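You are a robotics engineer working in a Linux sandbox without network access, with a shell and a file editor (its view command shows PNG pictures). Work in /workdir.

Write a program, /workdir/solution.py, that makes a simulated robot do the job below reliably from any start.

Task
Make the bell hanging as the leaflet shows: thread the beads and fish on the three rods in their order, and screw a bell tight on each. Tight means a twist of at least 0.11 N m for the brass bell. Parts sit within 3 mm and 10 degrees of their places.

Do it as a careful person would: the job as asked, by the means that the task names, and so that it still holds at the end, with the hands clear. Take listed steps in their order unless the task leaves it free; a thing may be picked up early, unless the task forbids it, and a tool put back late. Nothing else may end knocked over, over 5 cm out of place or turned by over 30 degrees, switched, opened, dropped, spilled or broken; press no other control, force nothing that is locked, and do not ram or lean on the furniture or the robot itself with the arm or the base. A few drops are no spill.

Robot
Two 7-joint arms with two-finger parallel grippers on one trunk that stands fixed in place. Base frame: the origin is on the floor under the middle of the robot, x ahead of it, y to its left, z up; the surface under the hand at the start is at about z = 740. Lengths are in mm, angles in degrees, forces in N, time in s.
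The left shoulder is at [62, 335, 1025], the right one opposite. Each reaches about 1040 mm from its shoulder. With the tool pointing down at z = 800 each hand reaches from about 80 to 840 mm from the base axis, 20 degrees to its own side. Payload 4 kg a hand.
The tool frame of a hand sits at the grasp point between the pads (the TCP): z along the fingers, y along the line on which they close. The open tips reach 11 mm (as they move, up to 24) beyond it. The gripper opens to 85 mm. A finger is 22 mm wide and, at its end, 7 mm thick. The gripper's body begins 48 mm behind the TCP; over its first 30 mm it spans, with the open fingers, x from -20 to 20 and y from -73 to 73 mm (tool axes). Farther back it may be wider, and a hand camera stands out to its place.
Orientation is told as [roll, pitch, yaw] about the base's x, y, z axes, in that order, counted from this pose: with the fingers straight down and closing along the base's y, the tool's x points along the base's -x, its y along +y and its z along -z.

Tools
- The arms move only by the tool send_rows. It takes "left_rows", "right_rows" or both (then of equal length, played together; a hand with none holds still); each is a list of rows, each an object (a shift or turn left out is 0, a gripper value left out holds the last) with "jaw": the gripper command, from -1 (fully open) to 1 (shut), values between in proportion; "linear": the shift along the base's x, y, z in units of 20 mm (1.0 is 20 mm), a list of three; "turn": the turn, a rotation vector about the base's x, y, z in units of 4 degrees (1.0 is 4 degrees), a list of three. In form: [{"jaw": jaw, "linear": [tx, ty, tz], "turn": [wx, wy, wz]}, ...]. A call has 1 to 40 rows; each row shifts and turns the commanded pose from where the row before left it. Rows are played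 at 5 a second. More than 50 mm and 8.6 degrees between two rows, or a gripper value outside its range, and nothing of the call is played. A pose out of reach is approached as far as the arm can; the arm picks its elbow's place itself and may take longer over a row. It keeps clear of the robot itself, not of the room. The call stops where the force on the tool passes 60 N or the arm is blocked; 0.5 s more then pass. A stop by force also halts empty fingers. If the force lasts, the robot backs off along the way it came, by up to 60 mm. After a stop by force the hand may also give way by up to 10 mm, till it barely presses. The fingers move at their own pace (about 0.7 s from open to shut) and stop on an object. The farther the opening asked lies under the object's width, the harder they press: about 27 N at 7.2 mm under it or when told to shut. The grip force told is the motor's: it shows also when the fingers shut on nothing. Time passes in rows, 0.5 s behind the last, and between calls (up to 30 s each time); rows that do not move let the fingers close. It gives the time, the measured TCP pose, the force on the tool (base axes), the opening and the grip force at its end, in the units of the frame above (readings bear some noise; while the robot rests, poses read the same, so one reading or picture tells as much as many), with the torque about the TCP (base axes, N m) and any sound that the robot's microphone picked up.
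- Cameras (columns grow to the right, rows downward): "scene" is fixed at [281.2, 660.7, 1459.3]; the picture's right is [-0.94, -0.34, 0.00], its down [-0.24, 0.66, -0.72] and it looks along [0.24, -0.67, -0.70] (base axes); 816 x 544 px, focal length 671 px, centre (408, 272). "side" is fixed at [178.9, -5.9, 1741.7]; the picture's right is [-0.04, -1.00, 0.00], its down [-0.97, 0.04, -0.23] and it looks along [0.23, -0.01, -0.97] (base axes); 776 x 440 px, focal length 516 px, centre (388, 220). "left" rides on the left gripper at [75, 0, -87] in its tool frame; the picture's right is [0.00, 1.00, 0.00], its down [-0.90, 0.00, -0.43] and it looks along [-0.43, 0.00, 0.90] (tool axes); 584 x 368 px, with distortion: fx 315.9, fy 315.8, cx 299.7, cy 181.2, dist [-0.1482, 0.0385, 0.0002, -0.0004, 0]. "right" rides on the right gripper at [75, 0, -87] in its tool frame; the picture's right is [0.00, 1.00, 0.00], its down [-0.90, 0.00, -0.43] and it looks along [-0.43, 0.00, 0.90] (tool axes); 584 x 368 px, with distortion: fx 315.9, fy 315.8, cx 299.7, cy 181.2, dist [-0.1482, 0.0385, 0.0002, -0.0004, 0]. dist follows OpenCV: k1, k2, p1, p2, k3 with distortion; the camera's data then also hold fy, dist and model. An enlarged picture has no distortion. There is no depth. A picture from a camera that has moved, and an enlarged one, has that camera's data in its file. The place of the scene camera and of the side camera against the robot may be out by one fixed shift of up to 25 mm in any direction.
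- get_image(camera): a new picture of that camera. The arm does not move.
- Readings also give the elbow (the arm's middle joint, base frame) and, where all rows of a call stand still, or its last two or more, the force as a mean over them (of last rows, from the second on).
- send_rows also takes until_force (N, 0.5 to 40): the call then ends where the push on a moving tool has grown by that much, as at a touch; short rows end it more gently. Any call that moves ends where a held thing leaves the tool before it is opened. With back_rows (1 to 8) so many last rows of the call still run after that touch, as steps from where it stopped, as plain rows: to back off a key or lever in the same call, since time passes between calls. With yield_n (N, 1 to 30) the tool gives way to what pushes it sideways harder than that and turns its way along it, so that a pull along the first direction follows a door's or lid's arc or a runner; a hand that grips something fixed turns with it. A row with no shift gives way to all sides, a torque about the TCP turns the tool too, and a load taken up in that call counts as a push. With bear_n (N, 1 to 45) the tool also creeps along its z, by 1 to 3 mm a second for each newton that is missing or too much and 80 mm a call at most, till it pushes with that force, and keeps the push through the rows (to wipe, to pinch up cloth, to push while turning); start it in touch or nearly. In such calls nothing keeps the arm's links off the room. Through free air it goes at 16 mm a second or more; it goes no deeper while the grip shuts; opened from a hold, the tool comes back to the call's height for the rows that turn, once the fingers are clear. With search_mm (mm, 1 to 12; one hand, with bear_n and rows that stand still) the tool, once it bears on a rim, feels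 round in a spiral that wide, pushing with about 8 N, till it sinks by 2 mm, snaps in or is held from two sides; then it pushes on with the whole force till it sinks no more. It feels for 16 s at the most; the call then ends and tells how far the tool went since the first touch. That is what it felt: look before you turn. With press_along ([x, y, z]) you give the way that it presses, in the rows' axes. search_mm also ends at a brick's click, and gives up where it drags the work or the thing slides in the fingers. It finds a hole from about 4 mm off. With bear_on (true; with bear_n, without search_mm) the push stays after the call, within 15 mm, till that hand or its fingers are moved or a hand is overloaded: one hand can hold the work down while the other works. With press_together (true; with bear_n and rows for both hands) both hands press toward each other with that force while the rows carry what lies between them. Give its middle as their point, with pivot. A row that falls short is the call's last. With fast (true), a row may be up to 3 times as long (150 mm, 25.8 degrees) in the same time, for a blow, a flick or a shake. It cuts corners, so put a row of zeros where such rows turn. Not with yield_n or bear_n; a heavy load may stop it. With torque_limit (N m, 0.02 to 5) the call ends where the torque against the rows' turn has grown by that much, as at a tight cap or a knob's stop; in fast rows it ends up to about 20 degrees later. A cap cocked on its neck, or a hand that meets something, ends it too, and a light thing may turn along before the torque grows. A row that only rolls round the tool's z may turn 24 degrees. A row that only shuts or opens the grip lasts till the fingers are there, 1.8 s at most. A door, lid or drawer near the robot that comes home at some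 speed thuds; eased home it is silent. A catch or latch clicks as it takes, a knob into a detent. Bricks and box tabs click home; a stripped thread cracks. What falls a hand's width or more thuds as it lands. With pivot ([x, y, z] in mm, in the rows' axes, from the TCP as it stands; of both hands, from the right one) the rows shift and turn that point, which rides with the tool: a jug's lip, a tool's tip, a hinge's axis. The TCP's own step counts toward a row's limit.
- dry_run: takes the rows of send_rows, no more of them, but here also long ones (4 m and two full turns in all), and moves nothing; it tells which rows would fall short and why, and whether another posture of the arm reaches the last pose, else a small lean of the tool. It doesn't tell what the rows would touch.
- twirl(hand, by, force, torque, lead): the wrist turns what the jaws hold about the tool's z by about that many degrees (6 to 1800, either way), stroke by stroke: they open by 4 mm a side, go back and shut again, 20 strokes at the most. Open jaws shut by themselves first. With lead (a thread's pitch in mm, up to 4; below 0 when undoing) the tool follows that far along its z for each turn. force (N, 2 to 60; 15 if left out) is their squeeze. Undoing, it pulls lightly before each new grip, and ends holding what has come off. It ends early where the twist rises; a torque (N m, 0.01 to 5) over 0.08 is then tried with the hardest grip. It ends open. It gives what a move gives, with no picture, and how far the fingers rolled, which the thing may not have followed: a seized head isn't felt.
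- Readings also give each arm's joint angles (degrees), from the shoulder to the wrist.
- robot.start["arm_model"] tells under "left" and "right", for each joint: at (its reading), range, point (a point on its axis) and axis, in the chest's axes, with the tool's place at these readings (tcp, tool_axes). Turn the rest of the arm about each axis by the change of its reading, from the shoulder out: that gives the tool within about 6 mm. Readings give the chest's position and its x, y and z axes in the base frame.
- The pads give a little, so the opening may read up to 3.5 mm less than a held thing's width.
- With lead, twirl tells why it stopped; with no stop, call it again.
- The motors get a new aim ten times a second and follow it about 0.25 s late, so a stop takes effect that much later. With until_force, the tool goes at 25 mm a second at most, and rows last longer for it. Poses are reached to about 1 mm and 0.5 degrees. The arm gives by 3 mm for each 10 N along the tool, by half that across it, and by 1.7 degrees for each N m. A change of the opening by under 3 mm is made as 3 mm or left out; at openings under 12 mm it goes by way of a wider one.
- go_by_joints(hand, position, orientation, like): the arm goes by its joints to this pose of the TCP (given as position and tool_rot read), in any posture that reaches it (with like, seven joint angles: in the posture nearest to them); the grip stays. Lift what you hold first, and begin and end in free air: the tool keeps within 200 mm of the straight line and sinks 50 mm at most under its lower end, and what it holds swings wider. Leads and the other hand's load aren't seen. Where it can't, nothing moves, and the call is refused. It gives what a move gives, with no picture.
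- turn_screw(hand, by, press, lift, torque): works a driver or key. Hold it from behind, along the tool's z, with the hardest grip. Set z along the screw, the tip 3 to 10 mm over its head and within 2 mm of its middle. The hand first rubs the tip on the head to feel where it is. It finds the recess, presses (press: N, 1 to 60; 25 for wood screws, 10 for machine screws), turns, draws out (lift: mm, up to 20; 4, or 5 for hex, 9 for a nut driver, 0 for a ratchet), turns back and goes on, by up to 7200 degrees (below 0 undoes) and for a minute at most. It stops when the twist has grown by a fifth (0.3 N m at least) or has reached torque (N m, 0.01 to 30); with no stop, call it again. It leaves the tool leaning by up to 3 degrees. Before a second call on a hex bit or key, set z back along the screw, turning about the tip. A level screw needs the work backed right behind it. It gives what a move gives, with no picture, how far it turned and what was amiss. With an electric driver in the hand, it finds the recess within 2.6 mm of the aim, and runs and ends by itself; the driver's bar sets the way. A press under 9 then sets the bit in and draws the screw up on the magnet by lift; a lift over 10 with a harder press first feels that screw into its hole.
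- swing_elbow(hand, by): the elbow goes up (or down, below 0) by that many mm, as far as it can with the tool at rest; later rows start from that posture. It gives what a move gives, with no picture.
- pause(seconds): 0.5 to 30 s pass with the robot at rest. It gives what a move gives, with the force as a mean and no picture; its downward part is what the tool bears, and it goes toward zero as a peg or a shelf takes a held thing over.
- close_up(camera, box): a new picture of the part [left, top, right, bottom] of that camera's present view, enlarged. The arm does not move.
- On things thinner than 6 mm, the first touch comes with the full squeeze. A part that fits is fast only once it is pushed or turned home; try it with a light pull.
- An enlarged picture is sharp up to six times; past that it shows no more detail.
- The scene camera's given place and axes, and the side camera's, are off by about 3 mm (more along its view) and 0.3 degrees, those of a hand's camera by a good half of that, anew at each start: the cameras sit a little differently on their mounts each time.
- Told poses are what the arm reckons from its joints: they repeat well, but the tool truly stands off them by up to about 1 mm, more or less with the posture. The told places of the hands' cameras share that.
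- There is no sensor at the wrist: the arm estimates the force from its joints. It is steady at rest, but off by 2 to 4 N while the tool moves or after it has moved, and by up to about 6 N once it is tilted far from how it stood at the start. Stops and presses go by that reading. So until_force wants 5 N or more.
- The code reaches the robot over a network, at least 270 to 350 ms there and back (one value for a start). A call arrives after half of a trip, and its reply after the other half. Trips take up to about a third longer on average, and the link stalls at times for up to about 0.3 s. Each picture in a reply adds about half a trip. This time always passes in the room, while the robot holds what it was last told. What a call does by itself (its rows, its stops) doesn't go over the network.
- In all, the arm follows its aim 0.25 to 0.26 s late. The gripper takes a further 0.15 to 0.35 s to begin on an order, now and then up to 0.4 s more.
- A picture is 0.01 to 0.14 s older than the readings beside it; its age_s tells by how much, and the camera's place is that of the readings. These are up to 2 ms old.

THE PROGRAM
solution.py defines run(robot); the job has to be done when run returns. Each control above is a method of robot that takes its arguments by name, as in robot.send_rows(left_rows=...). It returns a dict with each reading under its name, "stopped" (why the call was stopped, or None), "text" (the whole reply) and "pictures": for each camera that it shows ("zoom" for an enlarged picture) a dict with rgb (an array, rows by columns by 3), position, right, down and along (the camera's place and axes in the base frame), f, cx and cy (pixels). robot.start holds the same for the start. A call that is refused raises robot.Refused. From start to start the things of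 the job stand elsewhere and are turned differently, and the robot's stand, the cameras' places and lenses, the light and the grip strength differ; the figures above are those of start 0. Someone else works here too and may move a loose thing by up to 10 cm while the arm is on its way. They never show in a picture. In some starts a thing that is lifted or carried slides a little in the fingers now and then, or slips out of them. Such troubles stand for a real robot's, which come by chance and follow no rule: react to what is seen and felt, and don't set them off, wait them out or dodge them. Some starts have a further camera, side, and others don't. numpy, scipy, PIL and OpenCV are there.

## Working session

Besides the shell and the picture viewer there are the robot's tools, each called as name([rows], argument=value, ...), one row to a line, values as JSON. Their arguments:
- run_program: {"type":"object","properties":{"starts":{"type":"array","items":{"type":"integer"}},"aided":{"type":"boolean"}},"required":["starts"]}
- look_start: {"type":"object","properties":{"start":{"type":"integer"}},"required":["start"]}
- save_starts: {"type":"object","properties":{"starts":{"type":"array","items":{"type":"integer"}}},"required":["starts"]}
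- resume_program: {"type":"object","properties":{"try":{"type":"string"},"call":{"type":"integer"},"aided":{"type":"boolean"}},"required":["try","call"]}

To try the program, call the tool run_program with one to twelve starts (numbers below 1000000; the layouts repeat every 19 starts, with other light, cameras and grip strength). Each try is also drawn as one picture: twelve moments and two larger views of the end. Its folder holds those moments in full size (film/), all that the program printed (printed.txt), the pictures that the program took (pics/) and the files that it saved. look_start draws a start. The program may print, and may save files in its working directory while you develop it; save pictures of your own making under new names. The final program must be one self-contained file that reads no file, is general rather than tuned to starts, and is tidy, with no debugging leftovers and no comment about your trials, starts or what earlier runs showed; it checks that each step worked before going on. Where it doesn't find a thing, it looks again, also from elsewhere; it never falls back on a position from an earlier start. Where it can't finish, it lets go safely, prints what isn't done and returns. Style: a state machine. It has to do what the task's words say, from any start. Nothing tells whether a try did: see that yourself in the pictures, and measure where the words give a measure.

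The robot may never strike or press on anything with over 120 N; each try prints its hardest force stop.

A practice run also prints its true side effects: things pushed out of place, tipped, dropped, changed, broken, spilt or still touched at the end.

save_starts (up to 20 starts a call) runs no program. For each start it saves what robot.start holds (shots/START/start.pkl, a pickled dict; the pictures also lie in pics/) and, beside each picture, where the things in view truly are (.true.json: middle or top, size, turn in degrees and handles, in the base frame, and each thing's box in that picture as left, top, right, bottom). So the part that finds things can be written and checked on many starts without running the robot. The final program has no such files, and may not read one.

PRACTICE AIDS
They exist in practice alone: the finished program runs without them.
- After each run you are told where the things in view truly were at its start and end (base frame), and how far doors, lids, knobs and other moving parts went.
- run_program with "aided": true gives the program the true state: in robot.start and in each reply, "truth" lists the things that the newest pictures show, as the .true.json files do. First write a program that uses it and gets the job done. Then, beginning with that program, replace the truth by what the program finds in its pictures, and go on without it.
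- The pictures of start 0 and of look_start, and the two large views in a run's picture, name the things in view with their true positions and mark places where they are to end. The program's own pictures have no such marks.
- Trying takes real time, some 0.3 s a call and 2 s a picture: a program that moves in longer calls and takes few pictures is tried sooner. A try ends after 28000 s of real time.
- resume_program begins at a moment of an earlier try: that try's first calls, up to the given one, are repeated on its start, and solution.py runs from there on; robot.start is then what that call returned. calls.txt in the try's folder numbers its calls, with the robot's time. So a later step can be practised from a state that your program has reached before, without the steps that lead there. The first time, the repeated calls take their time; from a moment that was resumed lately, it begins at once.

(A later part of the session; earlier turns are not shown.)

```bash
cd /workdir; ls; wc -l src/* solution.py; ls dev; ls tries 2>/dev/null | tail -20
```

```text
dev
pics
runs
shots
solution.py
src
start0
view
   113 src/p0_head.py
   150 src/p1_shapes.py
   239 src/p2_vision.py
   266 src/p3_find.py
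   260 src/p3b_bench.py
   275 src/p4_arm.py
   277 src/p5_plan.py
   590 src/p6_job.py
  2172 solution.py
  4342 total
bias.py
build.sh
cal.pkl
data.py
e1.py
e2.py
e3.py
e4.py
e5.py
e6.py
ed.py
g1.py
handlog.pkl
hook_drop.py
hook_skew.py
lab.py
mont.py
rect.py
resume.py
show.py
step.sh
surveys.pkl
truth.py
wrap.py
xlib.py
yaws.py
```

```bash
cd /workdir; cat src/p6_job.py 2>/dev/null || cat src/p6*
```

```text
# ---------------------------------------------------------------- the job

STEPS = [("red bead", "left"), ("yellow bead", "middle"), ("red bead", "right"),
         ("green fish", "left"), ("orange fish", "middle"), ("green fish", "right"),
         ("yellow bead", "left"), ("white bead", "middle"), ("yellow bead", "right"),
         ("blue fish", "middle"), ("red bead", "middle"),
         ("bell", "left"), ("bell", "right"), ("bell", "middle")]
OVERVIEWS = [(380, 40, 5), (450, 150, 15), (330, -60, -5), (450, 0, 25)]       # x, y, pitch
SURVEYS = [[(-150, -100), (60, -100), (60, -300), (-150, -300), (-150, 100), (60, 100), (60, 300), (-150, 300)],
           [(-260, 0), (-50, 0), (150, 0), (150, 220), (100, 440), (-100, 440), (-50, 220), (-260, 220),
            (-260, -220), (-50, -220), (-100, -440), (100, -440), (150, -220)]]  # from the bar's middle
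LOOKS = [(0, -8), (0, 5), (30, -8), (180, -8), (0, 20), (30, 5), (-30, 15), (0, 35)]    # yaw, pitch
NUDGES = [(0, 0), (0, 0), (-1.3, 0), (1.3, 0), (0, 1.2), (0, -1.2), (-2.4, 0), (2.4, 0)]   # tool x, y
TIGHT = 0.22                # N m
BELL_TRAVEL = 360 * BELL_SEAT / THREAD_PITCH        # degrees, from caught to tight
FREE_SKEW, CLAMPED_SKEW = 5.0, 7.0      # a fish that is turned more on its rod is set straight
MOST_VISITS = 20            # of one state within one step


class State(Enum):
    READY = auto()
    FIND_BAR = auto()
    CALIBRATE = auto()
    SURVEY = auto()
    CHOOSE = auto()
    SEARCH = auto()
    LOOK = auto()
    GRASP = auto()
    PUSH_FREE = auto()
    SET_DOWN = auto()
    AIM = auto()
    THREAD = auto()
    CHECK = auto()
    TIGHTEN = auto()
    INSPECT = auto()
    LOOSEN = auto()
    STRAIGHTEN = auto()
    NEXT = auto()
    RECOVER = auto()
    GIVE_UP = auto()
    FINISH = auto()
    DONE = auto()


# Where the job goes on, with an empty hand, after a move of that state has failed; else at CHOOSE.
TAKE_UP = {State.READY: State.READY, State.FIND_BAR: State.FIND_BAR, State.CALIBRATE: State.READY,
           State.SURVEY: State.SURVEY, State.THREAD: State.CHECK, State.CHECK: State.CHECK,
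           **dict.fromkeys((State.TIGHTEN, State.INSPECT, State.LOOSEN, State.STRAIGHTEN), State.INSPECT)}


class Job:
    """The state machine: each state is the method of its name, and returns the state that follows."""

    def __init__(self, robot):
        self.robot = robot
        self.arms = [Arm(robot, side) for side in ("left", "right")]
        self.todo, self.visits, self.failed = list(STEPS), Counter(), None
        self.screwed, self.tight = Counter(), set()
        self.bench, self.planner = None, None
        self.grip, self.hold, self.stuck = None, None, None
        self.tip, self.release, self.lost_at = None, None, None
        self.missing, self.unseen = [], 0       # threaded parts that did not show, and in how many looks running

    @property
    def kind(self):
        return self.todo[0][0]

    @property
    def rod(self):
        return self.todo[0][1]

    def run(self):
        state = State.READY
        while state is not State.DONE:
            if self.visits[state] >= MOST_VISITS:
                state = State.GIVE_UP
            self.visits[state] += 1
            try:
                state = getattr(self, state.name.lower())()
            except (Dropped, Blocked, self.robot.Refused) as trouble:
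                state = self.after_trouble(state, trouble)
        self.report()

    def after_trouble(self, state, trouble):
        """The state that follows when a move of this one has failed."""
        dropped = isinstance(trouble, Dropped) and self.hold
        if dropped:
            self.hold, self.arm.load = None, np.zeros((0, 3))
            self.lost_at, self.arm.aim = self.arm.pose.p, self.arm.pose
        if state in (State.GIVE_UP, State.FINISH):
            return state if self.visits[state] < 3 else State.DONE
        if state is not State.RECOVER:
            self.failed = state
        if dropped and self.failed is State.THREAD:
            self.put_on_rod()
            return State.CHECK
        return State.SEARCH if dropped else State.RECOVER

    def report(self):
        for kind, rod in self.todo:
            print(f"Not done: the {kind} on the {rod} rod.")
        for rod, place in self.missing:
            print(f"Not done: part {place + 1} of the {rod} rod was not to be seen at its place.")
        for rod in self.slack() if self.bench else ():
            print(f"Not done: the bell on the {rod} rod is not tight.")
        for rod, _, skew in self.bench.skews() if self.bench else ():
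            if abs(skew) > 10:
                print(f"Not done: a fish on the {rod} rod stands {abs(skew):.0f} degrees askew.")

    # ------------------------------------------------------------ helpers

    def terrain(self):
        return Terrain(self.bench) if self.bench else None

    def use(self, arm):
        """Makes this the working arm, with the other one out of its way."""
        if arm is not self.arm:
            self.arm.park(self.terrain())
            self.arm = arm
        return arm

    def visit(self, arm, poses):
        """Takes the arm to the first of the poses that it reaches; tells whether there was one."""
        terrain = self.terrain()
        for pose in poses:
            pose = terrain.raised_clear(pose, arm.points())
            if np.isfinite(arm.joints.strain(pose)):
                try:
                    self.use(arm).fly(pose, terrain)
                    return True
                except OutOfReach:
                    continue
        return False

    def views_over(self, places, turned=0.0):
        """Pictures from above of the places on the table, as far as an arm gets there."""
        views = []
        for place in places:
            point = np.r_[place[:2], MAT_Z]
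            for arm in sorted(self.arms, key=lambda arm: -arm.sign * point[1] - 120 * (arm is self.arm)):
                if self.visit(arm, (arm.pose_to_see(point, 350, tool_turn((yaw + more) * arm.sign, pitch), (0, -11))
                                    for more in (turned, 0) for yaw, pitch in LOOKS)):
                    views.append(arm.picture(point, 150))
                    break
        return views

    def look_over(self):
        """Measures the hanging from the front; returns the fish and bells (rod, place) that did not show."""
        bench, middle = self.bench, self.bench.bar.p + 55 * Z
        yaw = (0, 20, -20)[self.unseen % 3]
        if not any(self.visit(arm, (arm.pose_to_see(middle, 290, tool_turn(yaw * arm.sign, pitch), (0, -10))
                                    for pitch in (30, 20, 10)))
                   for arm in sorted(self.arms, key=lambda arm: arm is not self.arm)):
            raise OutOfReach("no arm gets in front of the hanging")
        self.arm.set_gap(85)
        bench.move_bar(levelled(bench.sight_bar(self.arm.picture(middle, 95), RODS), BAR_Z))
        return [(rod, place) for rod, stack in bench.stacks.items() for place, part in enumerate(stack)
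                if part.shape is not BEAD and not bench.sight_part(rod, place, self.arm.picture(part.pose.p, 48))]

    def let_go(self):
        """Opens the hand and lifts it clear."""
        arm, opening = self.arm, self.hold.opening
        self.hold, arm.load = None, np.zeros((0, 3))
        arm.set_gap(opening)
        arm.line(arm.joints.within_reach(arm.aim.shifted(15 * Z)), 8)

    def measure_hold(self):
        """Looks how the part sits in the hand; tells whether it showed."""
        def fitted(pose, doubt):
            return Part(self.grip.part.kind, view.tool @ pose).fitted([view], doubt, axes=view.tool.R)

        arm, shape, held = self.arm, self.hold.shape, self.hold.held
        view = arm.picture(arm.pose.to_base(held.p), max(shape.radius + 8, 32))
        ray = unit(held.p - arm.mount.p)
        part = max((fitted(held.shifted(deeper * ray), (1.5, 0.8, 1.5, 1, 8, 1)) for deeper in (0, 2, 4)),
                   key=lambda part: part.merit * part.share)
        if part.share < 0.6 or shape is FISH:
            slid = (Pose(held.p + [x, 0, z], turn(Y, tilt) @ held.R)
                    for x, z, tilt in product((-4, 0, 4), (0, 4, 8), (-24, -10, 0, 10, 24)))
            part = max(part, *(fitted(pose, (3, 0.8, 3, 2, 12, 2)) for pose in slid), key=lambda part: part.merit)
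        if arm.gap < self.hold.width - 6:
            raise Dropped
        if part.share > 0.3:
            self.hold = replace(self.hold, held=view.tool.inverse() @ part.pose)
            arm.load = self.hold.held.to_base(shape.points)
        return part.share > 0.3

    def entered(self):
        """Whether the rod is in the held part's hole, also if the part has slid in the fingers."""
        def depth():
            return self.tip[2] + self.hold.shape.half_height - self.arm.pose.to_base(self.hold.held.p)[2]

        least = 2.5 if self.hold.shape is BELL else 4.5
        return depth() > least or self.measure_hold() and depth() > least + 1

    def put_on_rod(self):
        """Counts the part as threaded, until it is checked."""
        shape = KINDS[self.kind][0]
        seat = self.bench.seat(self.rod, shape).shifted(BELL_SEAT * Z * (shape is BELL))
        self.bench.stacks[self.rod].append(Part(self.kind, seat))

    def slack(self):
        """The rods with a bell that is not tight."""
        return [rod for rod, stack in self.bench.stacks.items()
                if stack and stack[-1].shape is BELL and rod not in self.tight]

    def askew(self):
        """The fish that are to be set straight, the one that is turned most first."""
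        return sorted(((rod, place, skew) for rod, place, skew in self.bench.skews()
                       if abs(skew) > (CLAMPED_SKEW if rod in self.tight else FREE_SKEW)),
                      key=lambda fish: -abs(fish[2]))

    def reach_for_bell(self, rod):
        """Brings the open fingers down round the bell on this rod; returns the tool pose there."""
        arm, tool = self.planner.twirling(self.bench.stacks[rod][-1], self.arm)
        self.use(arm).set_gap(BELL.width + 12)
        if arm.drifted():
            arm.go_home(self.terrain())
        arm.fly(tool.backed(30), self.terrain())
        arm.settle(tool.backed(20))
        if arm.line(arm.aim.backed(-20), 3, until_force=8):
            raise Blocked("the hand met something over the bell")
        return tool

    def centre_on(self, tool):
        """Brings the hand back onto the axis of this pose, however it is rolled and has followed the thread."""
        arm = self.arm
        along = np.clip(tool.to_local(arm.pose.p)[2], 0, BELL_SEAT)
        centred = Pose(tool.backed(-along).p, turn(swing(arm.aim.R[:, 2], tool.R[:, 2])) @ arm.aim.R)
        if np.linalg.norm(arm.pose.p - centred.p) > 1.0:
            arm.settle(centred)

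    def run_down(self, rod, tool):
        """Spins the bell down its thread in free strokes from this pose, till it is nearly seated."""
        arm, stopped = self.arm, None
        while not stopped and self.screwed[rod] + STROKE < 0.9 * BELL_TRAVEL:
            arm.set_gap(0)
            if abs(arm.gap - BELL.width) > 4:
                raise Blocked("the bell is not between the fingers")
            stopped = arm.roll(STROKE, THREAD_PITCH, torque_limit=3 * TIGHT)
            rolled = turn_of(tool.R.T @ arm.aim.R)[2]
            self.screwed[rod] += rolled
            arm.set_gap(BELL.width + 10)
            arm.roll(-rolled)
            self.centre_on(tool)

    def twirl_tight(self, rod, tool):
        """Turns the bell on till the twist rises; tells whether it rose to the torque asked for."""
        for _ in range(6):
            stopped = self.arm.twirl(400, TIGHT)
            self.screwed[rod] += self.arm.reply["fingers rolled"]
            if stopped:
                return "torque asked for" in stopped
            self.centre_on(tool)
        return False

    def centre_bar(self, rod):
        """Slides the bar back by the tight bell between the fingers, if it has crept along its holder."""
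        arm, holder = self.arm, self.bench.holder
        crept = holder.to_local(arm.pose.p)[1] - RODS[rod][0]
        if abs(crept) > 1.5:
            arm.set_gap(0)
            arm.line(arm.aim.shifted(-crept * holder.R[:, 1]), 2, until_force=10)
            self.bench.move_bar(holder.at_height(BAR_Z))

    def leave_bell(self):
        arm = self.arm
        arm.set_gap(BELL.width + 12)
        arm.line(arm.joints.within_reach(arm.aim.shifted(35 * Z)), 8)

    # ------------------------------------------------------------ states: getting to know the table

    def ready(self):
        for arm in self.arms:
            arm.go_home()
            arm.park(None)
        return State.FIND_BAR

    def find_bar(self):
        """Looks for the bar over the whole table: at first, and when it is no longer at its place."""
        x, y, pitch = OVERVIEWS[(self.visits[State.FIND_BAR] - 1) % len(OVERVIEWS)]
        self.arm.fly(Pose(np.array([x, y * self.arm.sign, 1110.0]), tool_turn(0, pitch)), self.terrain())
        bar = find_bar(self.arm.picture())
        if bar is None:
            return State.FIND_BAR
        if self.bench and self.bench.leaflet:
            self.bench.move_bar(bar)
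            return State.AIM if self.hold else State.CHOOSE
        self.bench = Bench(bar)
        self.planner = Planner(self.bench, self.arms)
        return State.CALIBRATE

    def calibrate(self):
        for arm in self.arms:
            point, views = self.bench.bar.p + 20 * Z, []
            for yaw, distance in ((10, 360), (100, 290), (190, 360), (280, 290), (10, 250)):
                if self.visit(arm, (arm.pose_to_see(point, distance, tool_turn(yaw * arm.sign, pitch), (0, -8))
                                    for pitch in (0, -15, 15, -30, 30))):
                    views.append(arm.picture(point, 105))
            if len(views) < 2:
                return State.FIND_BAR
            bar, mount, share = calibrate(self.bench.bar, arm.mount, views)
            if share < 0.45:
                return State.FIND_BAR
            self.bench.bar, arm.mount = levelled(bar, BAR_Z), mount
        return State.SURVEY

    def survey(self):
        middle = self.bench.bar.p
        views = self.views_over([middle[:2] + offset for offset in SURVEYS[0]], 60 * (self.visits[State.SURVEY] - 1))
        if self.visit(self.arm, [Pose(np.array([middle[0] - back, middle[1], 1050.0]), tool_turn(0, 28))
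                                 for back in np.roll((130, 30, 80), -self.visits[State.SURVEY])]):
            views.append(self.arm.picture())
        if not self.bench.find_fixtures(views):
            return State.SURVEY
        self.bench.update(views[:-1])
        return State.CHOOSE

    def search(self):
        """Looks for a part that has gone: round where it was lost, then over the whole table."""
        bench, visit, lost_at, self.lost_at = self.bench, self.visits[State.SEARCH], self.lost_at, None
        self.arm.set_gap(85)
        if lost_at is None:
            rounds = [[bench.bar.p[:2] + offset] for offset in SURVEYS[visit % 2]]
        else:
            rounds = [[lost_at - 55 * Y, lost_at + 55 * Y]]
            if bench.skews() and over(bench.bar, BAR_SIZE, lost_at, 50):     # it may have struck the work
                self.look_over()
        for places in rounds:
            bench.update(self.views_over(places, 70 * (visit // 2 % 4)))
            if sum(part.kind == self.kind for part in bench.loose) >= sum(kind == self.kind for kind, _ in self.todo):
                return State.CHOOSE
        return State.SEARCH if visit < 3 else State.CHOOSE

    # ------------------------------------------------------------ states: taking a part

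    def choose(self):
        """Picks the part to take next: one for the rod, or else a neighbour that is in its way."""
        bench = self.bench
        parts = sorted((part for part in bench.loose if part.kind == self.kind),
                       key=lambda part: (part.failures, np.linalg.norm(part.pose.p - bench.rod_tip(self.rod))))
        parts = [part for part in parts if part.pose.p[2] > BAR_Z and over(bench.bar, BAR_SIZE, part.pose.p, 15)
                 and part.failures < 6] or parts       # one that has fallen on the bar goes first
        if not parts:
            return State.SEARCH
        grips = []
        for part in parts:
            grips += filter(None, [self.planner.grip(part, self.rod, self.arm)])
            if grips and grips[-1].cost < 4:
                break
        if not grips and self.visits[State.SEARCH]:
            neighbours = [other for other in bench.loose if other not in parts
                          and any(np.linalg.norm(other.pose.p - part.pose.p) < 80 for part in parts)]
            grips += filter(None, (self.planner.grip(part, None, self.arm) for part in neighbours))
        if not grips:
            self.stuck = parts[self.visits[State.SEARCH] % len(parts)]
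            self.planner.shunned, self.lost_at = [], self.stuck.pose.p
            return State.PUSH_FREE if self.visits[State.SEARCH] else State.SEARCH
        self.grip = min(grips, key=lambda grip: grip.cost + 6 * grip.part.failures)
        return State.LOOK

    def look(self):
        """Measures the part and its surroundings from two places, and plans the grip anew."""
        arm, part, tool = self.use(self.grip.arm), self.grip.part, self.grip.tool
        point, yaw, views = part.pose.p, tool.lean_and_yaw()[1], []
        arm.set_gap(85)
        if arm.drifted():
            arm.go_home(self.terrain())
        turns = [tool_turn(yaw + (0, 50, -50)[part.failures % 3]), tool.R,
                 *(tool_turn(other * arm.sign, pitch) for other, pitch in LOOKS)]
        if self.visit(arm, (arm.pose_to_see(point, 260, R, (14, -16)) for R in turns)):
            views += [arm.picture(point, 115), arm.picture(point, 42)]
        if self.visit(arm, (tool.backed(back) for back in (76, 55))):
            views.append(arm.picture(point, 42))
        self.bench.update(views)
        part = next((other for other in self.bench.loose if other.kind == part.kind and other.overlaps(part)), None)
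        if part is None:
            self.lost_at = point
            return State.CHOOSE if any(other.kind == self.kind for other in self.bench.loose) else State.SEARCH
        if part.failures % 4 == 3:
            self.stuck = part
            return State.PUSH_FREE
        self.grip = self.planner.grip(part, self.grip.rod, arm)
        return State.GRASP if self.grip else State.CHOOSE

    def grasp(self):
        arm, part, hold = self.use(self.grip.arm), self.grip.part, self.grip.hold
        self.planner.shunned.append((arm, self.grip.tool))
        arm.set_gap(hold.opening)
        arm.fly(self.grip.tool.backed(35), self.terrain())
        seen = part.fitted([arm.picture(part.pose.p, 42)], (2, 2, 0.5, 2, 2, 3))
        if seen.share < 0.35 or np.linalg.norm(seen.pose.p - part.pose.p) > 3:
            self.planner.shunned.pop()
            part.failures += 1
            return State.LOOK
        tool = self.grip.tool.shifted(0.7 * (seen.pose.p - part.pose.p) * [1, 1, 0])
        arm.line(tool.backed(30))
        arm.line(tool, 4, until_force=10)
        if np.linalg.norm(arm.pose.p - tool.p) < 3.5:
            arm.set_gap(0)
        if not -4.5 < arm.gap - hold.width < 3:
            part.failures += 1
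            arm.set_gap(hold.opening)
            arm.line(tool.backed(35), 10)
            return State.LOOK
        self.planner.shunned.pop()
        self.bench.loose.remove(part)
        self.hold, arm.load = hold, hold.held.to_base(hold.shape.points)
        arm.line(arm.aim.shifted(12 * Z), 6)
        return State.AIM if self.grip.rod else State.SET_DOWN

    def push_free(self):
        """Pushes a part that the hand does not get hold of a little way into the open."""
        part, self.lost_at = self.stuck, self.stuck.pose.p
        part.failures += 1
        push = self.planner.pushing(part, self.arm)
        if push:
            arm, start, end = push
            self.use(arm).set_gap(0)
            arm.fly(start.backed(35), self.terrain())
            if not arm.line(start, 4, until_force=10):
                arm.line(end, 3, until_force=8)
                self.lost_at = part.pose.p + arm.pose.p - start.p
            arm.line(arm.aim.shifted(4 * unit(start.p - end.p)))
            arm.line(arm.joints.within_reach(arm.aim.backed(70)), 10)
        return State.SEARCH

    def set_down(self):
        """Stands the part on a free spot of the mat, to take it in another way or with the other arm."""
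        arm, kind, terrain = self.arm, self.grip.part.kind, self.terrain()
        self.measure_hold()
        pose = self.planner.setting_down(arm, kind, self.hold, self.grip.rod, terrain)
        if pose is None:
            self.hold = self.grip.hold
            pose = self.grip.tool.shifted(Z) @ self.hold.held
        tool = self.hold.tool_for(pose)
        self.planner.shunned.append((arm, tool))
        arm.fly(tool.shifted(15 * Z), terrain)
        self.planner.shunned.pop()
        arm.line(tool, 2, until_force=7)
        self.bench.loose.append(Part(kind, pose, failures=self.grip.part.failures))
        self.let_go()
        return State.CHOOSE

    # ------------------------------------------------------------ states: putting it on its rod

    def aim(self):
        """Holds the part beside the rod's tip and measures both from that one place."""
        arm, terrain = self.arm, self.terrain()
        pose = self.planner.threading(arm, self.hold, self.rod, terrain)[0] if self.hold.threadable() else None
        tip = self.bench.rod_tip(self.rod)
        if pose is None or not self.visit(arm, [self.hold.hover(pose, tip)]):
            return State.SET_DOWN
        view = arm.picture((arm.pose.to_base(self.hold.held.p) + tip) / 2, 48)
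        if not self.measure_hold():
            return State.SET_DOWN
        view.hide(arm.pose.to_base(arm.load), 1.5)
        self.tip = self.bench.sight_tip(self.rod, view)
        if self.tip is None:
            return State.AIM if self.visits[State.AIM] % 2 else State.FIND_BAR
        self.release = self.planner.threading(arm, self.hold, self.rod, self.terrain())[0]
        return State.THREAD if self.release and self.hold.threadable() else State.SET_DOWN

    def thread(self):
        arm, hold = self.arm, self.hold
        touching = hold.tool_for(Pose(self.tip + hold.shape.half_height * Z, self.release.R))
        nudge = NUDGES[(self.visits[State.THREAD] - 1) % len(NUDGES)]
        touching = touching.shifted(touching.R[:, :2] @ nudge * [1, 1, 0])
        way = self.bench.rod_tip(self.rod)[2] + hold.shape.half_height - self.release.p[2]
        arm.line(arm.joints.within_reach(touching.at_height(arm.aim.p[2])), 15)
        arm.settle(touching.shifted(4 * Z))
        end = arm.aim.at_height(touching.p[2] - way - 1.0 * (hold.shape is BELL))
        stopped = arm.line(end.at_height(max(end.p[2], touching.p[2] - 8)), 1.5, until_force=8)
        if stopped and not self.entered():
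            arm.line(arm.aim.at_height(touching.p[2] + 8), 4)
            return State.AIM
        if not stopped and hold.shape is not BELL:
            arm.line(end, 4, until_force=10)
        self.put_on_rod()
        self.let_go()
        return State.CHECK

    def check(self):
        """Looks whether the part sits at its place on the rod; if it does not show, also from other sides."""
        arm, bench, stack = self.arm, self.bench, self.bench.stacks[self.rod]
        seat, yaw = stack[-1].pose.p, arm.pose.lean_and_yaw()[1]
        arm.line(arm.joints.within_reach(arm.aim.at_height(max(arm.aim.p[2], bench.rod_tip(self.rod)[2] + 30))))
        for turned in (0, 70, -70):
            turns = [turn(Z, turned) @ arm.aim.R, tool_turn(yaw + turned),
                     *(tool_turn((other + turned) * arm.sign, pitch) for other, pitch in LOOKS)]
            self.visit(arm, (arm.pose_to_see(seat, 190, R, (0, -3)) for R in turns))
            view, bar = arm.picture(seat, 48), bench.bar
            bench.move_bar(levelled(bench.sight_bar(view, [self.rod]), BAR_Z))
            if bench.sight_part(self.rod, len(stack) - 1, view):
                if stack[-1].shape is BELL:
                    return State.TIGHTEN
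                return State.INSPECT if self.askew() else State.NEXT
            bench.move_bar(bar)
        stack.pop()
        self.lost_at = seat
        return State.SEARCH

    def tighten(self):
        """Screws a slack bell down until the wrist feels the torque; an early stop is tried again."""
        rod = self.slack()[0]
        stack, tool = self.bench.stacks[rod], self.reach_for_bell(rod)
        self.run_down(rod, tool)
        if self.twirl_tight(rod, tool):
            self.centre_bar(rod)
            if self.screwed[rod] > 0.9 * BELL_TRAVEL or self.visits[State.TIGHTEN] > 2:
                stack[-1].pose = self.bench.seat(rod, BELL, len(stack) - 1)
                self.tight.add(rod)
        self.leave_bell()
        return State.INSPECT

    def inspect(self):
        """Looks over the hanging from the front, for parts that are gone and fish that stand askew."""
        self.missing = self.look_over()
        self.unseen = self.unseen + 1 if self.missing else 0
        if 0 < self.unseen < 3:
            return State.INSPECT
        newest = (self.rod, len(self.bench.stacks[self.rod]) - 1)
        if self.kind == "bell" and newest in self.missing and self.rod in self.slack():
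            self.missing.remove(newest)
            return State.CHECK
        if self.askew() and not self.missing and self.visits[State.STRAIGHTEN] + self.visits[State.LOOSEN] < 12:
            return State.LOOSEN if self.askew()[0][0] in self.tight else State.STRAIGHTEN
        return State.TIGHTEN if self.slack() else State.NEXT

    def loosen(self):
        """Eases the bell that clamps a fish askew."""
        rod = self.askew()[0][0]
        self.tight.remove(rod)
        self.reach_for_bell(rod)
        self.arm.twirl(-100, 3 * TIGHT)
        self.leave_bell()
        return State.INSPECT

    def straighten(self):
        """Pushes a fish on its rod toward the line of the bar, a little farther with each visit."""
        rod, place, skew = self.askew()[0]
        stack, way = self.bench.stacks[rod], -np.sign(skew)
        by = min(abs(skew) + min(self.visits[State.STRAIGHTEN] - 1, 3), 20)
        pose = stack[place].pose @ Pose(0 * Z, turn(Z, way * by))
        arm, before, touching = self.planner.straightening(rod, pose, way, self.arm)
        self.use(arm).set_gap(STRADDLE)
        arm.fly(before, self.terrain())
        if not arm.line(touching, 2, until_force=6):
            arm.settle(touching)
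        stack[place].pose = pose
        arm.line(before, 8)
        return State.INSPECT

    def next(self):
        self.todo.pop(0)
        self.visits.clear()
        self.planner.shunned, self.lost_at, self.unseen = [], None, 0
        return State.CHOOSE if self.todo else State.FINISH

    # ------------------------------------------------------------ states: mishaps and the end

    def recover(self):
        """Backs off after a move that failed, and takes the step up again."""
        arm = self.arm
        arm.aim = arm.pose
        if not self.hold:
            arm.set_gap(arm.gap + 12)
        arm.line(arm.joints.within_reach(arm.aim.shifted(40 * Z)), 10)
        if self.hold:
            return State.AIM if self.grip.rod else State.SET_DOWN
        return TAKE_UP.get(self.failed, State.CHOOSE)

    def give_up(self):
        """Puts down what the hand holds: on a free spot, or failing that, straight below."""
        if self.hold and self.visits[State.GIVE_UP] == 1:
            self.grip.rod = None
            self.set_down()
        elif self.hold:
            self.arm.line(self.arm.pose.at_height(TABLE_Z), 4, until_force=7)
            self.let_go()
        return State.FINISH

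    def finish(self):
        self.arm.park(self.terrain())
        return State.DONE


def run(robot):
    Job(robot).run()
```

```bash
cd /workdir; cat src/p0_head.py src/p4_arm.py
```

```text
"""Threads the bell hanging as its leaflet shows and screws the three bells tight.

Lengths are in mm, angles in degrees, forces in N; places are in the base frame.
"""
from collections import Counter
from copy import copy
from dataclasses import dataclass, field, replace
from enum import Enum, auto
from functools import lru_cache
from itertools import product, takewhile

import cv2
import numpy as np
from scipy.spatial.transform import Rotation

X, Y, Z = np.eye(3)
TOOL_DOWN = np.diag([-1.0, 1.0, -1.0])

# Heights and sizes of the kit.
TABLE_Z, MAT_Z, STRIP_Z, HOLDER_Z, BAR_Z = 740.0, 748.0, 758.0, 769.0, 777.0
BAR_SIZE, HOLDER_SIZE, MAT_SIZE, LEAFLET_SIZE = (40.0, 250.0), (90.0, 150.0), (322.0, 671.0), (297.0, 420.0)
RINGS_SIZE = (20.0, 282.0)      # over the rings at the bar's ends
LEAFLET_Z, LEAFLET_LEAN, MAT_RIM = 746.5, 28.5, 3.5
DRAWING_SIZE, DRAWING_PLACE = (26.0, 165.0), np.array([45.0, -101.5, 0.0])     # of the bar on the leaflet
STRIPS = [((254.0, 56.0), (-105, -35, 35, 105), 20.0),      # size, places and height of the pegs
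          ((194.0, 56.0), (-75, 0, 75), 8.0)]
ROD_RADIUS, THREAD_PITCH = 2.5, 0.8
RODS = {"left": (90.0, 71.0), "middle": (0.0, 117.0), "right": (-90.0, 71.0)}  # place, length


# ---------------------------------------------------------------- geometry

def unit(v):
    return v / np.maximum(np.linalg.norm(v, axis=-1, keepdims=True), 1e-12)


def turn(axis, degrees=1.0):
    """The rotation matrix for the rotation vector axis * degrees."""
    return cv2.Rodrigues(np.radians(np.asarray(axis, float) * degrees))[0]


def turn_of(matrix):
    """The rotation vector of a rotation matrix, in degrees."""
    return Rotation.from_matrix(matrix).as_rotvec(degrees=True)


def angle(a, b):
    return float(np.degrees(np.arctan2(np.linalg.norm(np.cross(a, b)), a @ b)))


def wrap(degrees):
    return (degrees + 180.0) % 360.0 - 180.0


def swing(a, b):
    """The shortest rotation vector that takes direction a to direction b."""
    return unit(np.cross(a, b)) * angle(a, b)


def heading(v):
    return float(np.degrees(np.arctan2(v[1], v[0])))


def tool_turn(yaw, pitch=0.0):
    """Tool axes with the camera looking along yaw; pitch leans the fingers that way."""
    return turn(Z, yaw) @ turn(Y, -pitch) @ TOOL_DOWN


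@dataclass
class Pose:
    p: np.ndarray
    R: np.ndarray = field(default_factory=lambda: np.eye(3))

    def __matmul__(self, other):
        return Pose(self.p + self.R @ other.p, self.R @ other.R)

    def inverse(self):
        return Pose(-self.R.T @ self.p, self.R.T)

    def to_base(self, points):
        return np.asarray(points) @ self.R.T + self.p

    def to_local(self, points):
        return (np.asarray(points) - self.p) @ self.R

    def shifted(self, by):
        return Pose(self.p + by, self.R)

    def backed(self, by):
        """This tool pose drawn back along its fingers."""
        return self.shifted(-by * self.R[:, 2])

    def at_height(self, z):
        return Pose(np.array([self.p[0], self.p[1], z]), self.R)

    def lean_and_yaw(self):
        """A tool's axes, split into a lean from the vertical and a yaw."""
        lean = swing(-Z, self.R[:, 2])
        return lean, heading(-(turn(lean).T @ self.R)[:, 0])


def between(a, b, step, yaw_change=None):
    """Tool poses from a to b, at most step mm and 7 degrees apart."""
    (lean_a, yaw_a), (lean_b, yaw_b) = a.lean_and_yaw(), b.lean_and_yaw()
    if yaw_change is None:
        yaw_change = wrap(yaw_b - yaw_a)
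    sweep = np.linalg.norm(lean_b - lean_a) + abs(yaw_change)
    count = int(np.ceil(max(np.linalg.norm(b.p - a.p) / step, sweep / 7.0, 1e-6)))
    return [Pose(a.p + s * (b.p - a.p),
                 turn(lean_a + s * (lean_b - lean_a)) @ tool_turn(yaw_a + s * yaw_change))
            for s in np.arange(1, count + 1) / count]


# ---------------------------------------------------------------- the arms

class Blocked(Exception):
    """A move did not get where it was meant to."""


class OutOfReach(Blocked):
    """The arm has no way to a pose."""


class Dropped(Exception):
    """The part has left the fingers."""


class Kinematics:
    """The arm's joints, to tell beforehand which poses it reaches and in what posture."""

    EASY = np.array([0.0, 20.0, -25.0, 85.0, 10.0, 80.0, 0.0])
    PULL = np.array([0.3, 0.3, 1.0, 0.0, 0.3, 0.3, 0.0])
    SPARE = np.array([10.0, 10.0, 10.0, 1.0, 10.0, 5.0, 15.0])

    def __init__(self, start, side):
        model = start["arm_model"][side]
        chest = Pose(np.array(start["chest position"]), np.array(start["chest axes"]).T)
        self.at = np.array(model["at"])
        self.low, self.high = np.array(model["range"]).T
        self.points = chest.to_base(model["point"])
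        self.axes = unit(np.array(model["axis"]) @ chest.R.T)
        self.tool = chest @ Pose(np.array(model["tcp"]), np.array(model["tool_axes"]).T)
        self.shoulder = self.points[1]
        self.hand_length = np.linalg.norm(self.points[5] - self.tool.p)
        self.span = (np.linalg.norm(self.points[3] - self.points[1])
                     + np.linalg.norm(self.points[5] - self.points[3]))
        self.roll_per_yaw = float(np.sign(self.axes[6] @ Z))

    def forward(self, q):
        moved = Pose(np.zeros(3))
        points, axes = np.empty((7, 3)), np.empty((7, 3))
        for i in range(7):
            points[i], axes[i] = moved.to_base(self.points[i]), moved.R @ self.axes[i]
            R = turn(axes[i], q[i] - self.at[i])
            moved = Pose(points[i] - R @ points[i], R) @ moved
        return moved @ self.tool, points, axes

    def stretch(self, pose):
        """The distance from shoulder to wrist at this tool pose."""
        return np.linalg.norm(pose.backed(self.hand_length).p - self.shoulder)

    def within_reach(self, pose):
        """The pose, moved level toward or away from the shoulder if the arm could not take it up."""
        wrist = pose.backed(self.hand_length).p - self.shoulder
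        stretch = np.clip(np.linalg.norm(wrist), 290.0, self.span - 4)
        level = np.sqrt(max(stretch ** 2 - wrist[2] ** 2, 0.0)) * unit(wrist[:2])
        return pose.shifted(np.r_[level - wrist[:2], 0.0])

    def strain(self, pose):
        """How near its limits the arm is at this pose: 0 at ease, infinite where it does not reach."""
        stretch = self.stretch(pose)
        q = self.solve(pose) if stretch < self.span - 2 else None
        if q is None:
            return np.inf
        return (max(0.0, stretch - self.span + 30) / 15 + max(0.0, 350 - stretch) / 40
                + max(0.0, abs(q[6]) - 125) / 15 + max(0.0, abs(q[5]) - 100) / 10 + max(0.0, 15 - q[5]) / 20)

    def solve(self, pose):
        """Joint angles for this tool pose in an easy posture, or None."""
        wrist = pose.backed(self.hand_length).p
        if not 250 < self.stretch(pose) < self.span + 5 or wrist[0] < 150:
            return None
        q = self.EASY.copy()
        q[0] = np.sign(self.axes[0] @ Z) * heading(wrist - self.shoulder) - 15
        yaw_error = pose.lean_and_yaw()[1] - self.forward(q)[0].lean_and_yaw()[1]
        q[6] = self.roll_per_yaw * wrap(yaw_error)
        low, high = self.low + self.SPARE, self.high - self.SPARE
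        for _ in range(40):
            tool, points, axes = self.forward(q)
            error = np.r_[pose.p - tool.p, 4 * turn_of(pose.R @ tool.R.T)]
            J = np.r_[np.radians(np.cross(axes, tool.p - points)).T, 4 * axes.T]
            q[6] = wrap(q[6])
            inside = np.clip(q, low + 4, high - 4)
            cramped = (inside != q) & (np.arange(7) != 3)
            pull = 1e-3 * np.where(cramped, 30.0, self.PULL) + 1e-4
            aim = np.where(cramped, inside, np.where(self.PULL > 0, self.EASY, q))
            step = np.linalg.solve(J.T @ J + np.diag(pull), J.T @ error + pull * (aim - q))
            q += step * min(1.0, 25.0 / np.abs(step).max())
            q[3] = max(q[3], self.low[3])
            if np.abs(step).max() < 0.2:
                break
        fits = np.linalg.norm(error) < 2.5 and np.all((q > low) & (q < high))
        return q if fits else None


class Arm:
    """One arm with its gripper and camera."""

    def __init__(self, robot, side):
        self.robot, self.side, self.sign = robot, side, 1 if side == "left" else -1
        self.joints = Kinematics(robot.start, side)
        self.lens = robot.start["pictures"][side]
        self.take(robot.start, resync=True)
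        axes = np.array([self.lens[name] for name in ("right", "down", "along")], float).T
        self.mount = self.pose.inverse() @ Pose(np.array(self.lens["position"], float), axes)
        self.load = np.zeros((0, 3))

    def take(self, reply, resync=False):
        """Keeps the readings of a reply."""
        self.reply = reply
        R = Rotation.from_euler("xyz", self.reading("tool_rot"), degrees=True).as_matrix()
        self.pose = Pose(self.reading("position"), R @ TOOL_DOWN)
        self.q = self.reading("joint angles")
        self.gap = float(self.reading("finger_gap"))
        if resync or reply["stopped"]:
            self.aim = self.pose
        return reply["stopped"]

    def reading(self, name):
        return np.array(self.reply[f"{self.side}_{name}"], float)

    def rows(self, poses):
        return [{"linear": ((b.p - a.p) / 20).tolist(), "turn": (turn_of(b.R @ a.R.T) / 4).tolist()}
                for a, b in zip([self.aim] + poses, poses)]

    def send(self, rows, **options):
        stopped = self.take(self.robot.send_rows(**{f"{self.side}_rows": rows}, **options))
        if stopped and "left the tool" in stopped:
            raise Dropped
        return stopped

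    def play(self, poses, **options):
        """Follows the poses; returns why the arm stopped early, or None."""
        for first in range(0, len(poses), 40):
            batch = poses[first:first + 40]
            rows = self.rows(batch)
            self.aim = batch[-1]
            stopped = self.send(rows, **options)
            if not stopped and np.linalg.norm(self.pose.p - self.aim.p) > 4:
                stopped = self.send([{}] * 3)
            if not stopped and np.linalg.norm(self.pose.p - self.aim.p) > 6:
                self.aim, stopped = self.pose, "fell short"
            if stopped:
                return stopped
        return None

    def line(self, pose, step=25.0, **options):
        return self.play(between(self.aim, pose, step), **options)

    def settle(self, pose):
        """Goes to a nearby pose and takes out most of what the arm lands beside it."""
        stopped = self.line(pose)
        for _ in range(2):
            error = pose.p - self.pose.p
            if stopped or np.abs(error[:2]).max() < 0.4:
                break
            stopped = self.line(self.aim.shifted(0.6 * error))
        return stopped

    def set_gap(self, gap):
        return self.send([{"jaw": float(np.clip(1 - 2 * gap / 85.0, -1, 1))}])

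    def roll(self, degrees, pitch=0.0, **options):
        """Turns the hand about its z, following a thread of that pitch."""
        rolls = np.linspace(0, degrees, int(abs(degrees) / (8 if pitch else 20)) + 2)[1:]
        return self.play([self.aim @ Pose(pitch * roll / 360 * Z, turn(Z, roll)) for roll in rolls], **options)

    def twirl(self, degrees, torque):
        lead = float(np.copysign(THREAD_PITCH, degrees))
        return self.take(self.robot.twirl(hand=self.side, by=degrees, lead=lead, torque=torque), resync=True)

    def points(self):
        """The hand as it stands, with what it holds, in the tool frame."""
        gap = 5 * round(self.gap / 5)
        return np.vstack([*hand_points(gap, gap), self.load])

    def route(self, goal, terrain):
        """Poses that lead to the goal: straight up, across just clear of the terrain, straight down."""
        q = self.joints.solve(goal)
        if q is None:
            raise OutOfReach("no posture there")
        short = wrap(goal.lean_and_yaw()[1] - self.aim.lean_and_yaw()[1])
        by_wrist = self.joints.roll_per_yaw * (q[6] - self.q[6])
        way = [self.aim] + between(self.aim, goal, 28, short + 360.0 * round((by_wrist - short) / 360.0))
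        if terrain is not None:
            points, order = self.points(), np.arange(len(way))
            apart = np.abs(order[:, None] - order)
            for _ in range(2):
                way = [self.joints.within_reach(pose) for pose in way]
                need = np.array([pose.p[2] + 15 - terrain.clearance(pose.to_base(points), terrain.TRAVEL_MARGIN)
                                 for pose in way])
                floor = (need - 25 * np.maximum(apart - 1, 0)).max(1)
                way = [pose.at_height(max(pose.p[2], z)) for pose, z in zip(way, floor)]
        way = [self.joints.within_reach(pose) for pose in way]
        poses = []
        for a, b in zip([self.aim] + way, way + [goal]):
            poses += between(a, b, 40) + [b] * (b is way[0] or b is way[-1] or b is goal)
        return poses

    def reaches(self, poses):
        """Whether the robot itself finds that it can follow the poses."""
        rows = self.rows(poses[::-1][::len(poses) // 40 + 1][::-1])
        return "fall short" not in self.robot.dry_run(**{f"{self.side}_rows": rows})["text"]

    def fly(self, goal, terrain):
        """Travels to the goal, by way of a fresh posture if the present one does not get there."""
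        poses = self.route(goal, terrain)
        if not self.reaches(poses):
            self.go_home(terrain)
            poses = self.route(goal, terrain)
            if not self.reaches(poses):
                raise OutOfReach("no way there")
        stopped = self.play(poses)
        if not stopped and np.linalg.norm(self.pose.p - goal.p) > 2.5:
            self.aim = self.pose
            stopped = self.line(goal)
        if stopped:
            raise Blocked(stopped)

    def go_home(self, terrain=None):
        """Takes up an easy posture, high over this arm's side of the table."""
        home = Pose(np.array([400.0, 280.0 * self.sign, 1100.0]), tool_turn(90 * self.sign))
        if terrain is not None:
            self.play(self.route(home, terrain))
        if self.pose.p[2] < 1000:
            self.line(self.joints.within_reach(self.pose.at_height(1050)), 40)
        easy = self.joints.solve(home)
        if not self.turn_joints(easy):      # a flipped wrist comes round only in small stages
            for q in np.linspace(self.q, easy, 10)[1:-1]:
                self.turn_joints(q)
            if not self.turn_joints(easy):
                raise Blocked("no way to an easy posture")

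    def turn_joints(self, q):
        """Goes by the joints to this posture, with the hand kept high; tells whether the robot found a way."""
        pose = self.joints.forward(q)[0]
        angles = Rotation.from_matrix(pose.R @ TOOL_DOWN).as_euler("xyz", degrees=True)
        try:
            reply = self.robot.go_by_joints(hand=self.side, position=pose.at_height(max(pose.p[2], 1040)).p.tolist(),
                                            orientation=angles.tolist(), like=q.tolist())
        except self.robot.Refused:
            return False
        return not self.take(reply, resync=True)

    def drifted(self):
        """Whether the arm has worked itself into a posture far from the easy one for its pose."""
        easy = self.joints.solve(self.pose)
        return easy is not None and np.abs(self.q - easy)[3:].max() > 35

    def park(self, terrain):
        self.fly(Pose(np.array([360.0, 480.0 * self.sign, 1080.0]), tool_turn(90 * self.sign)), terrain)

    def pose_to_see(self, point, distance, R, off_axis=(0.0, 0.0)):
        """The tool pose with axes R that has the point at that distance from the camera.

        off_axis is how far right and down of the picture's middle it is to show, in degrees.
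        """
        ray = unit(np.r_[np.tan(np.radians(off_axis)), 1.0])
        return Pose(point - R @ self.mount.to_base(distance * ray), R)

    def picture(self, point=None, radius=None):
        """An enlarged picture that shows a ball around the point, or else the whole view."""
        height, width = self.lens["rgb"].shape[:2]
        box = np.array([0.0, 0.0, width, height])
        if point is not None:
            seen = (self.pose @ self.mount).to_local(point)
            x = seen[:2] / seen[2]
            k1, k2 = self.lens["dist"][:2]
            middle = (x * (1 + k1 * (x @ x) + k2 * (x @ x) ** 2) * self.lens["f"]
                      + [self.lens["cx"], self.lens["cy"]])
            half = np.array([width / height, 1.0]) * np.clip(
                radius * self.lens["f"] / seen[2], height / 12, height / 2)
            middle = np.clip(middle, half, box[2:] - half)
            box = np.r_[middle - half, middle + half]
        picture = self.robot.close_up(camera=self.side, box=[int(round(b)) for b in box])["pictures"]["zoom"]
        return View(picture, self.pose, self.gap, self.mount)
```

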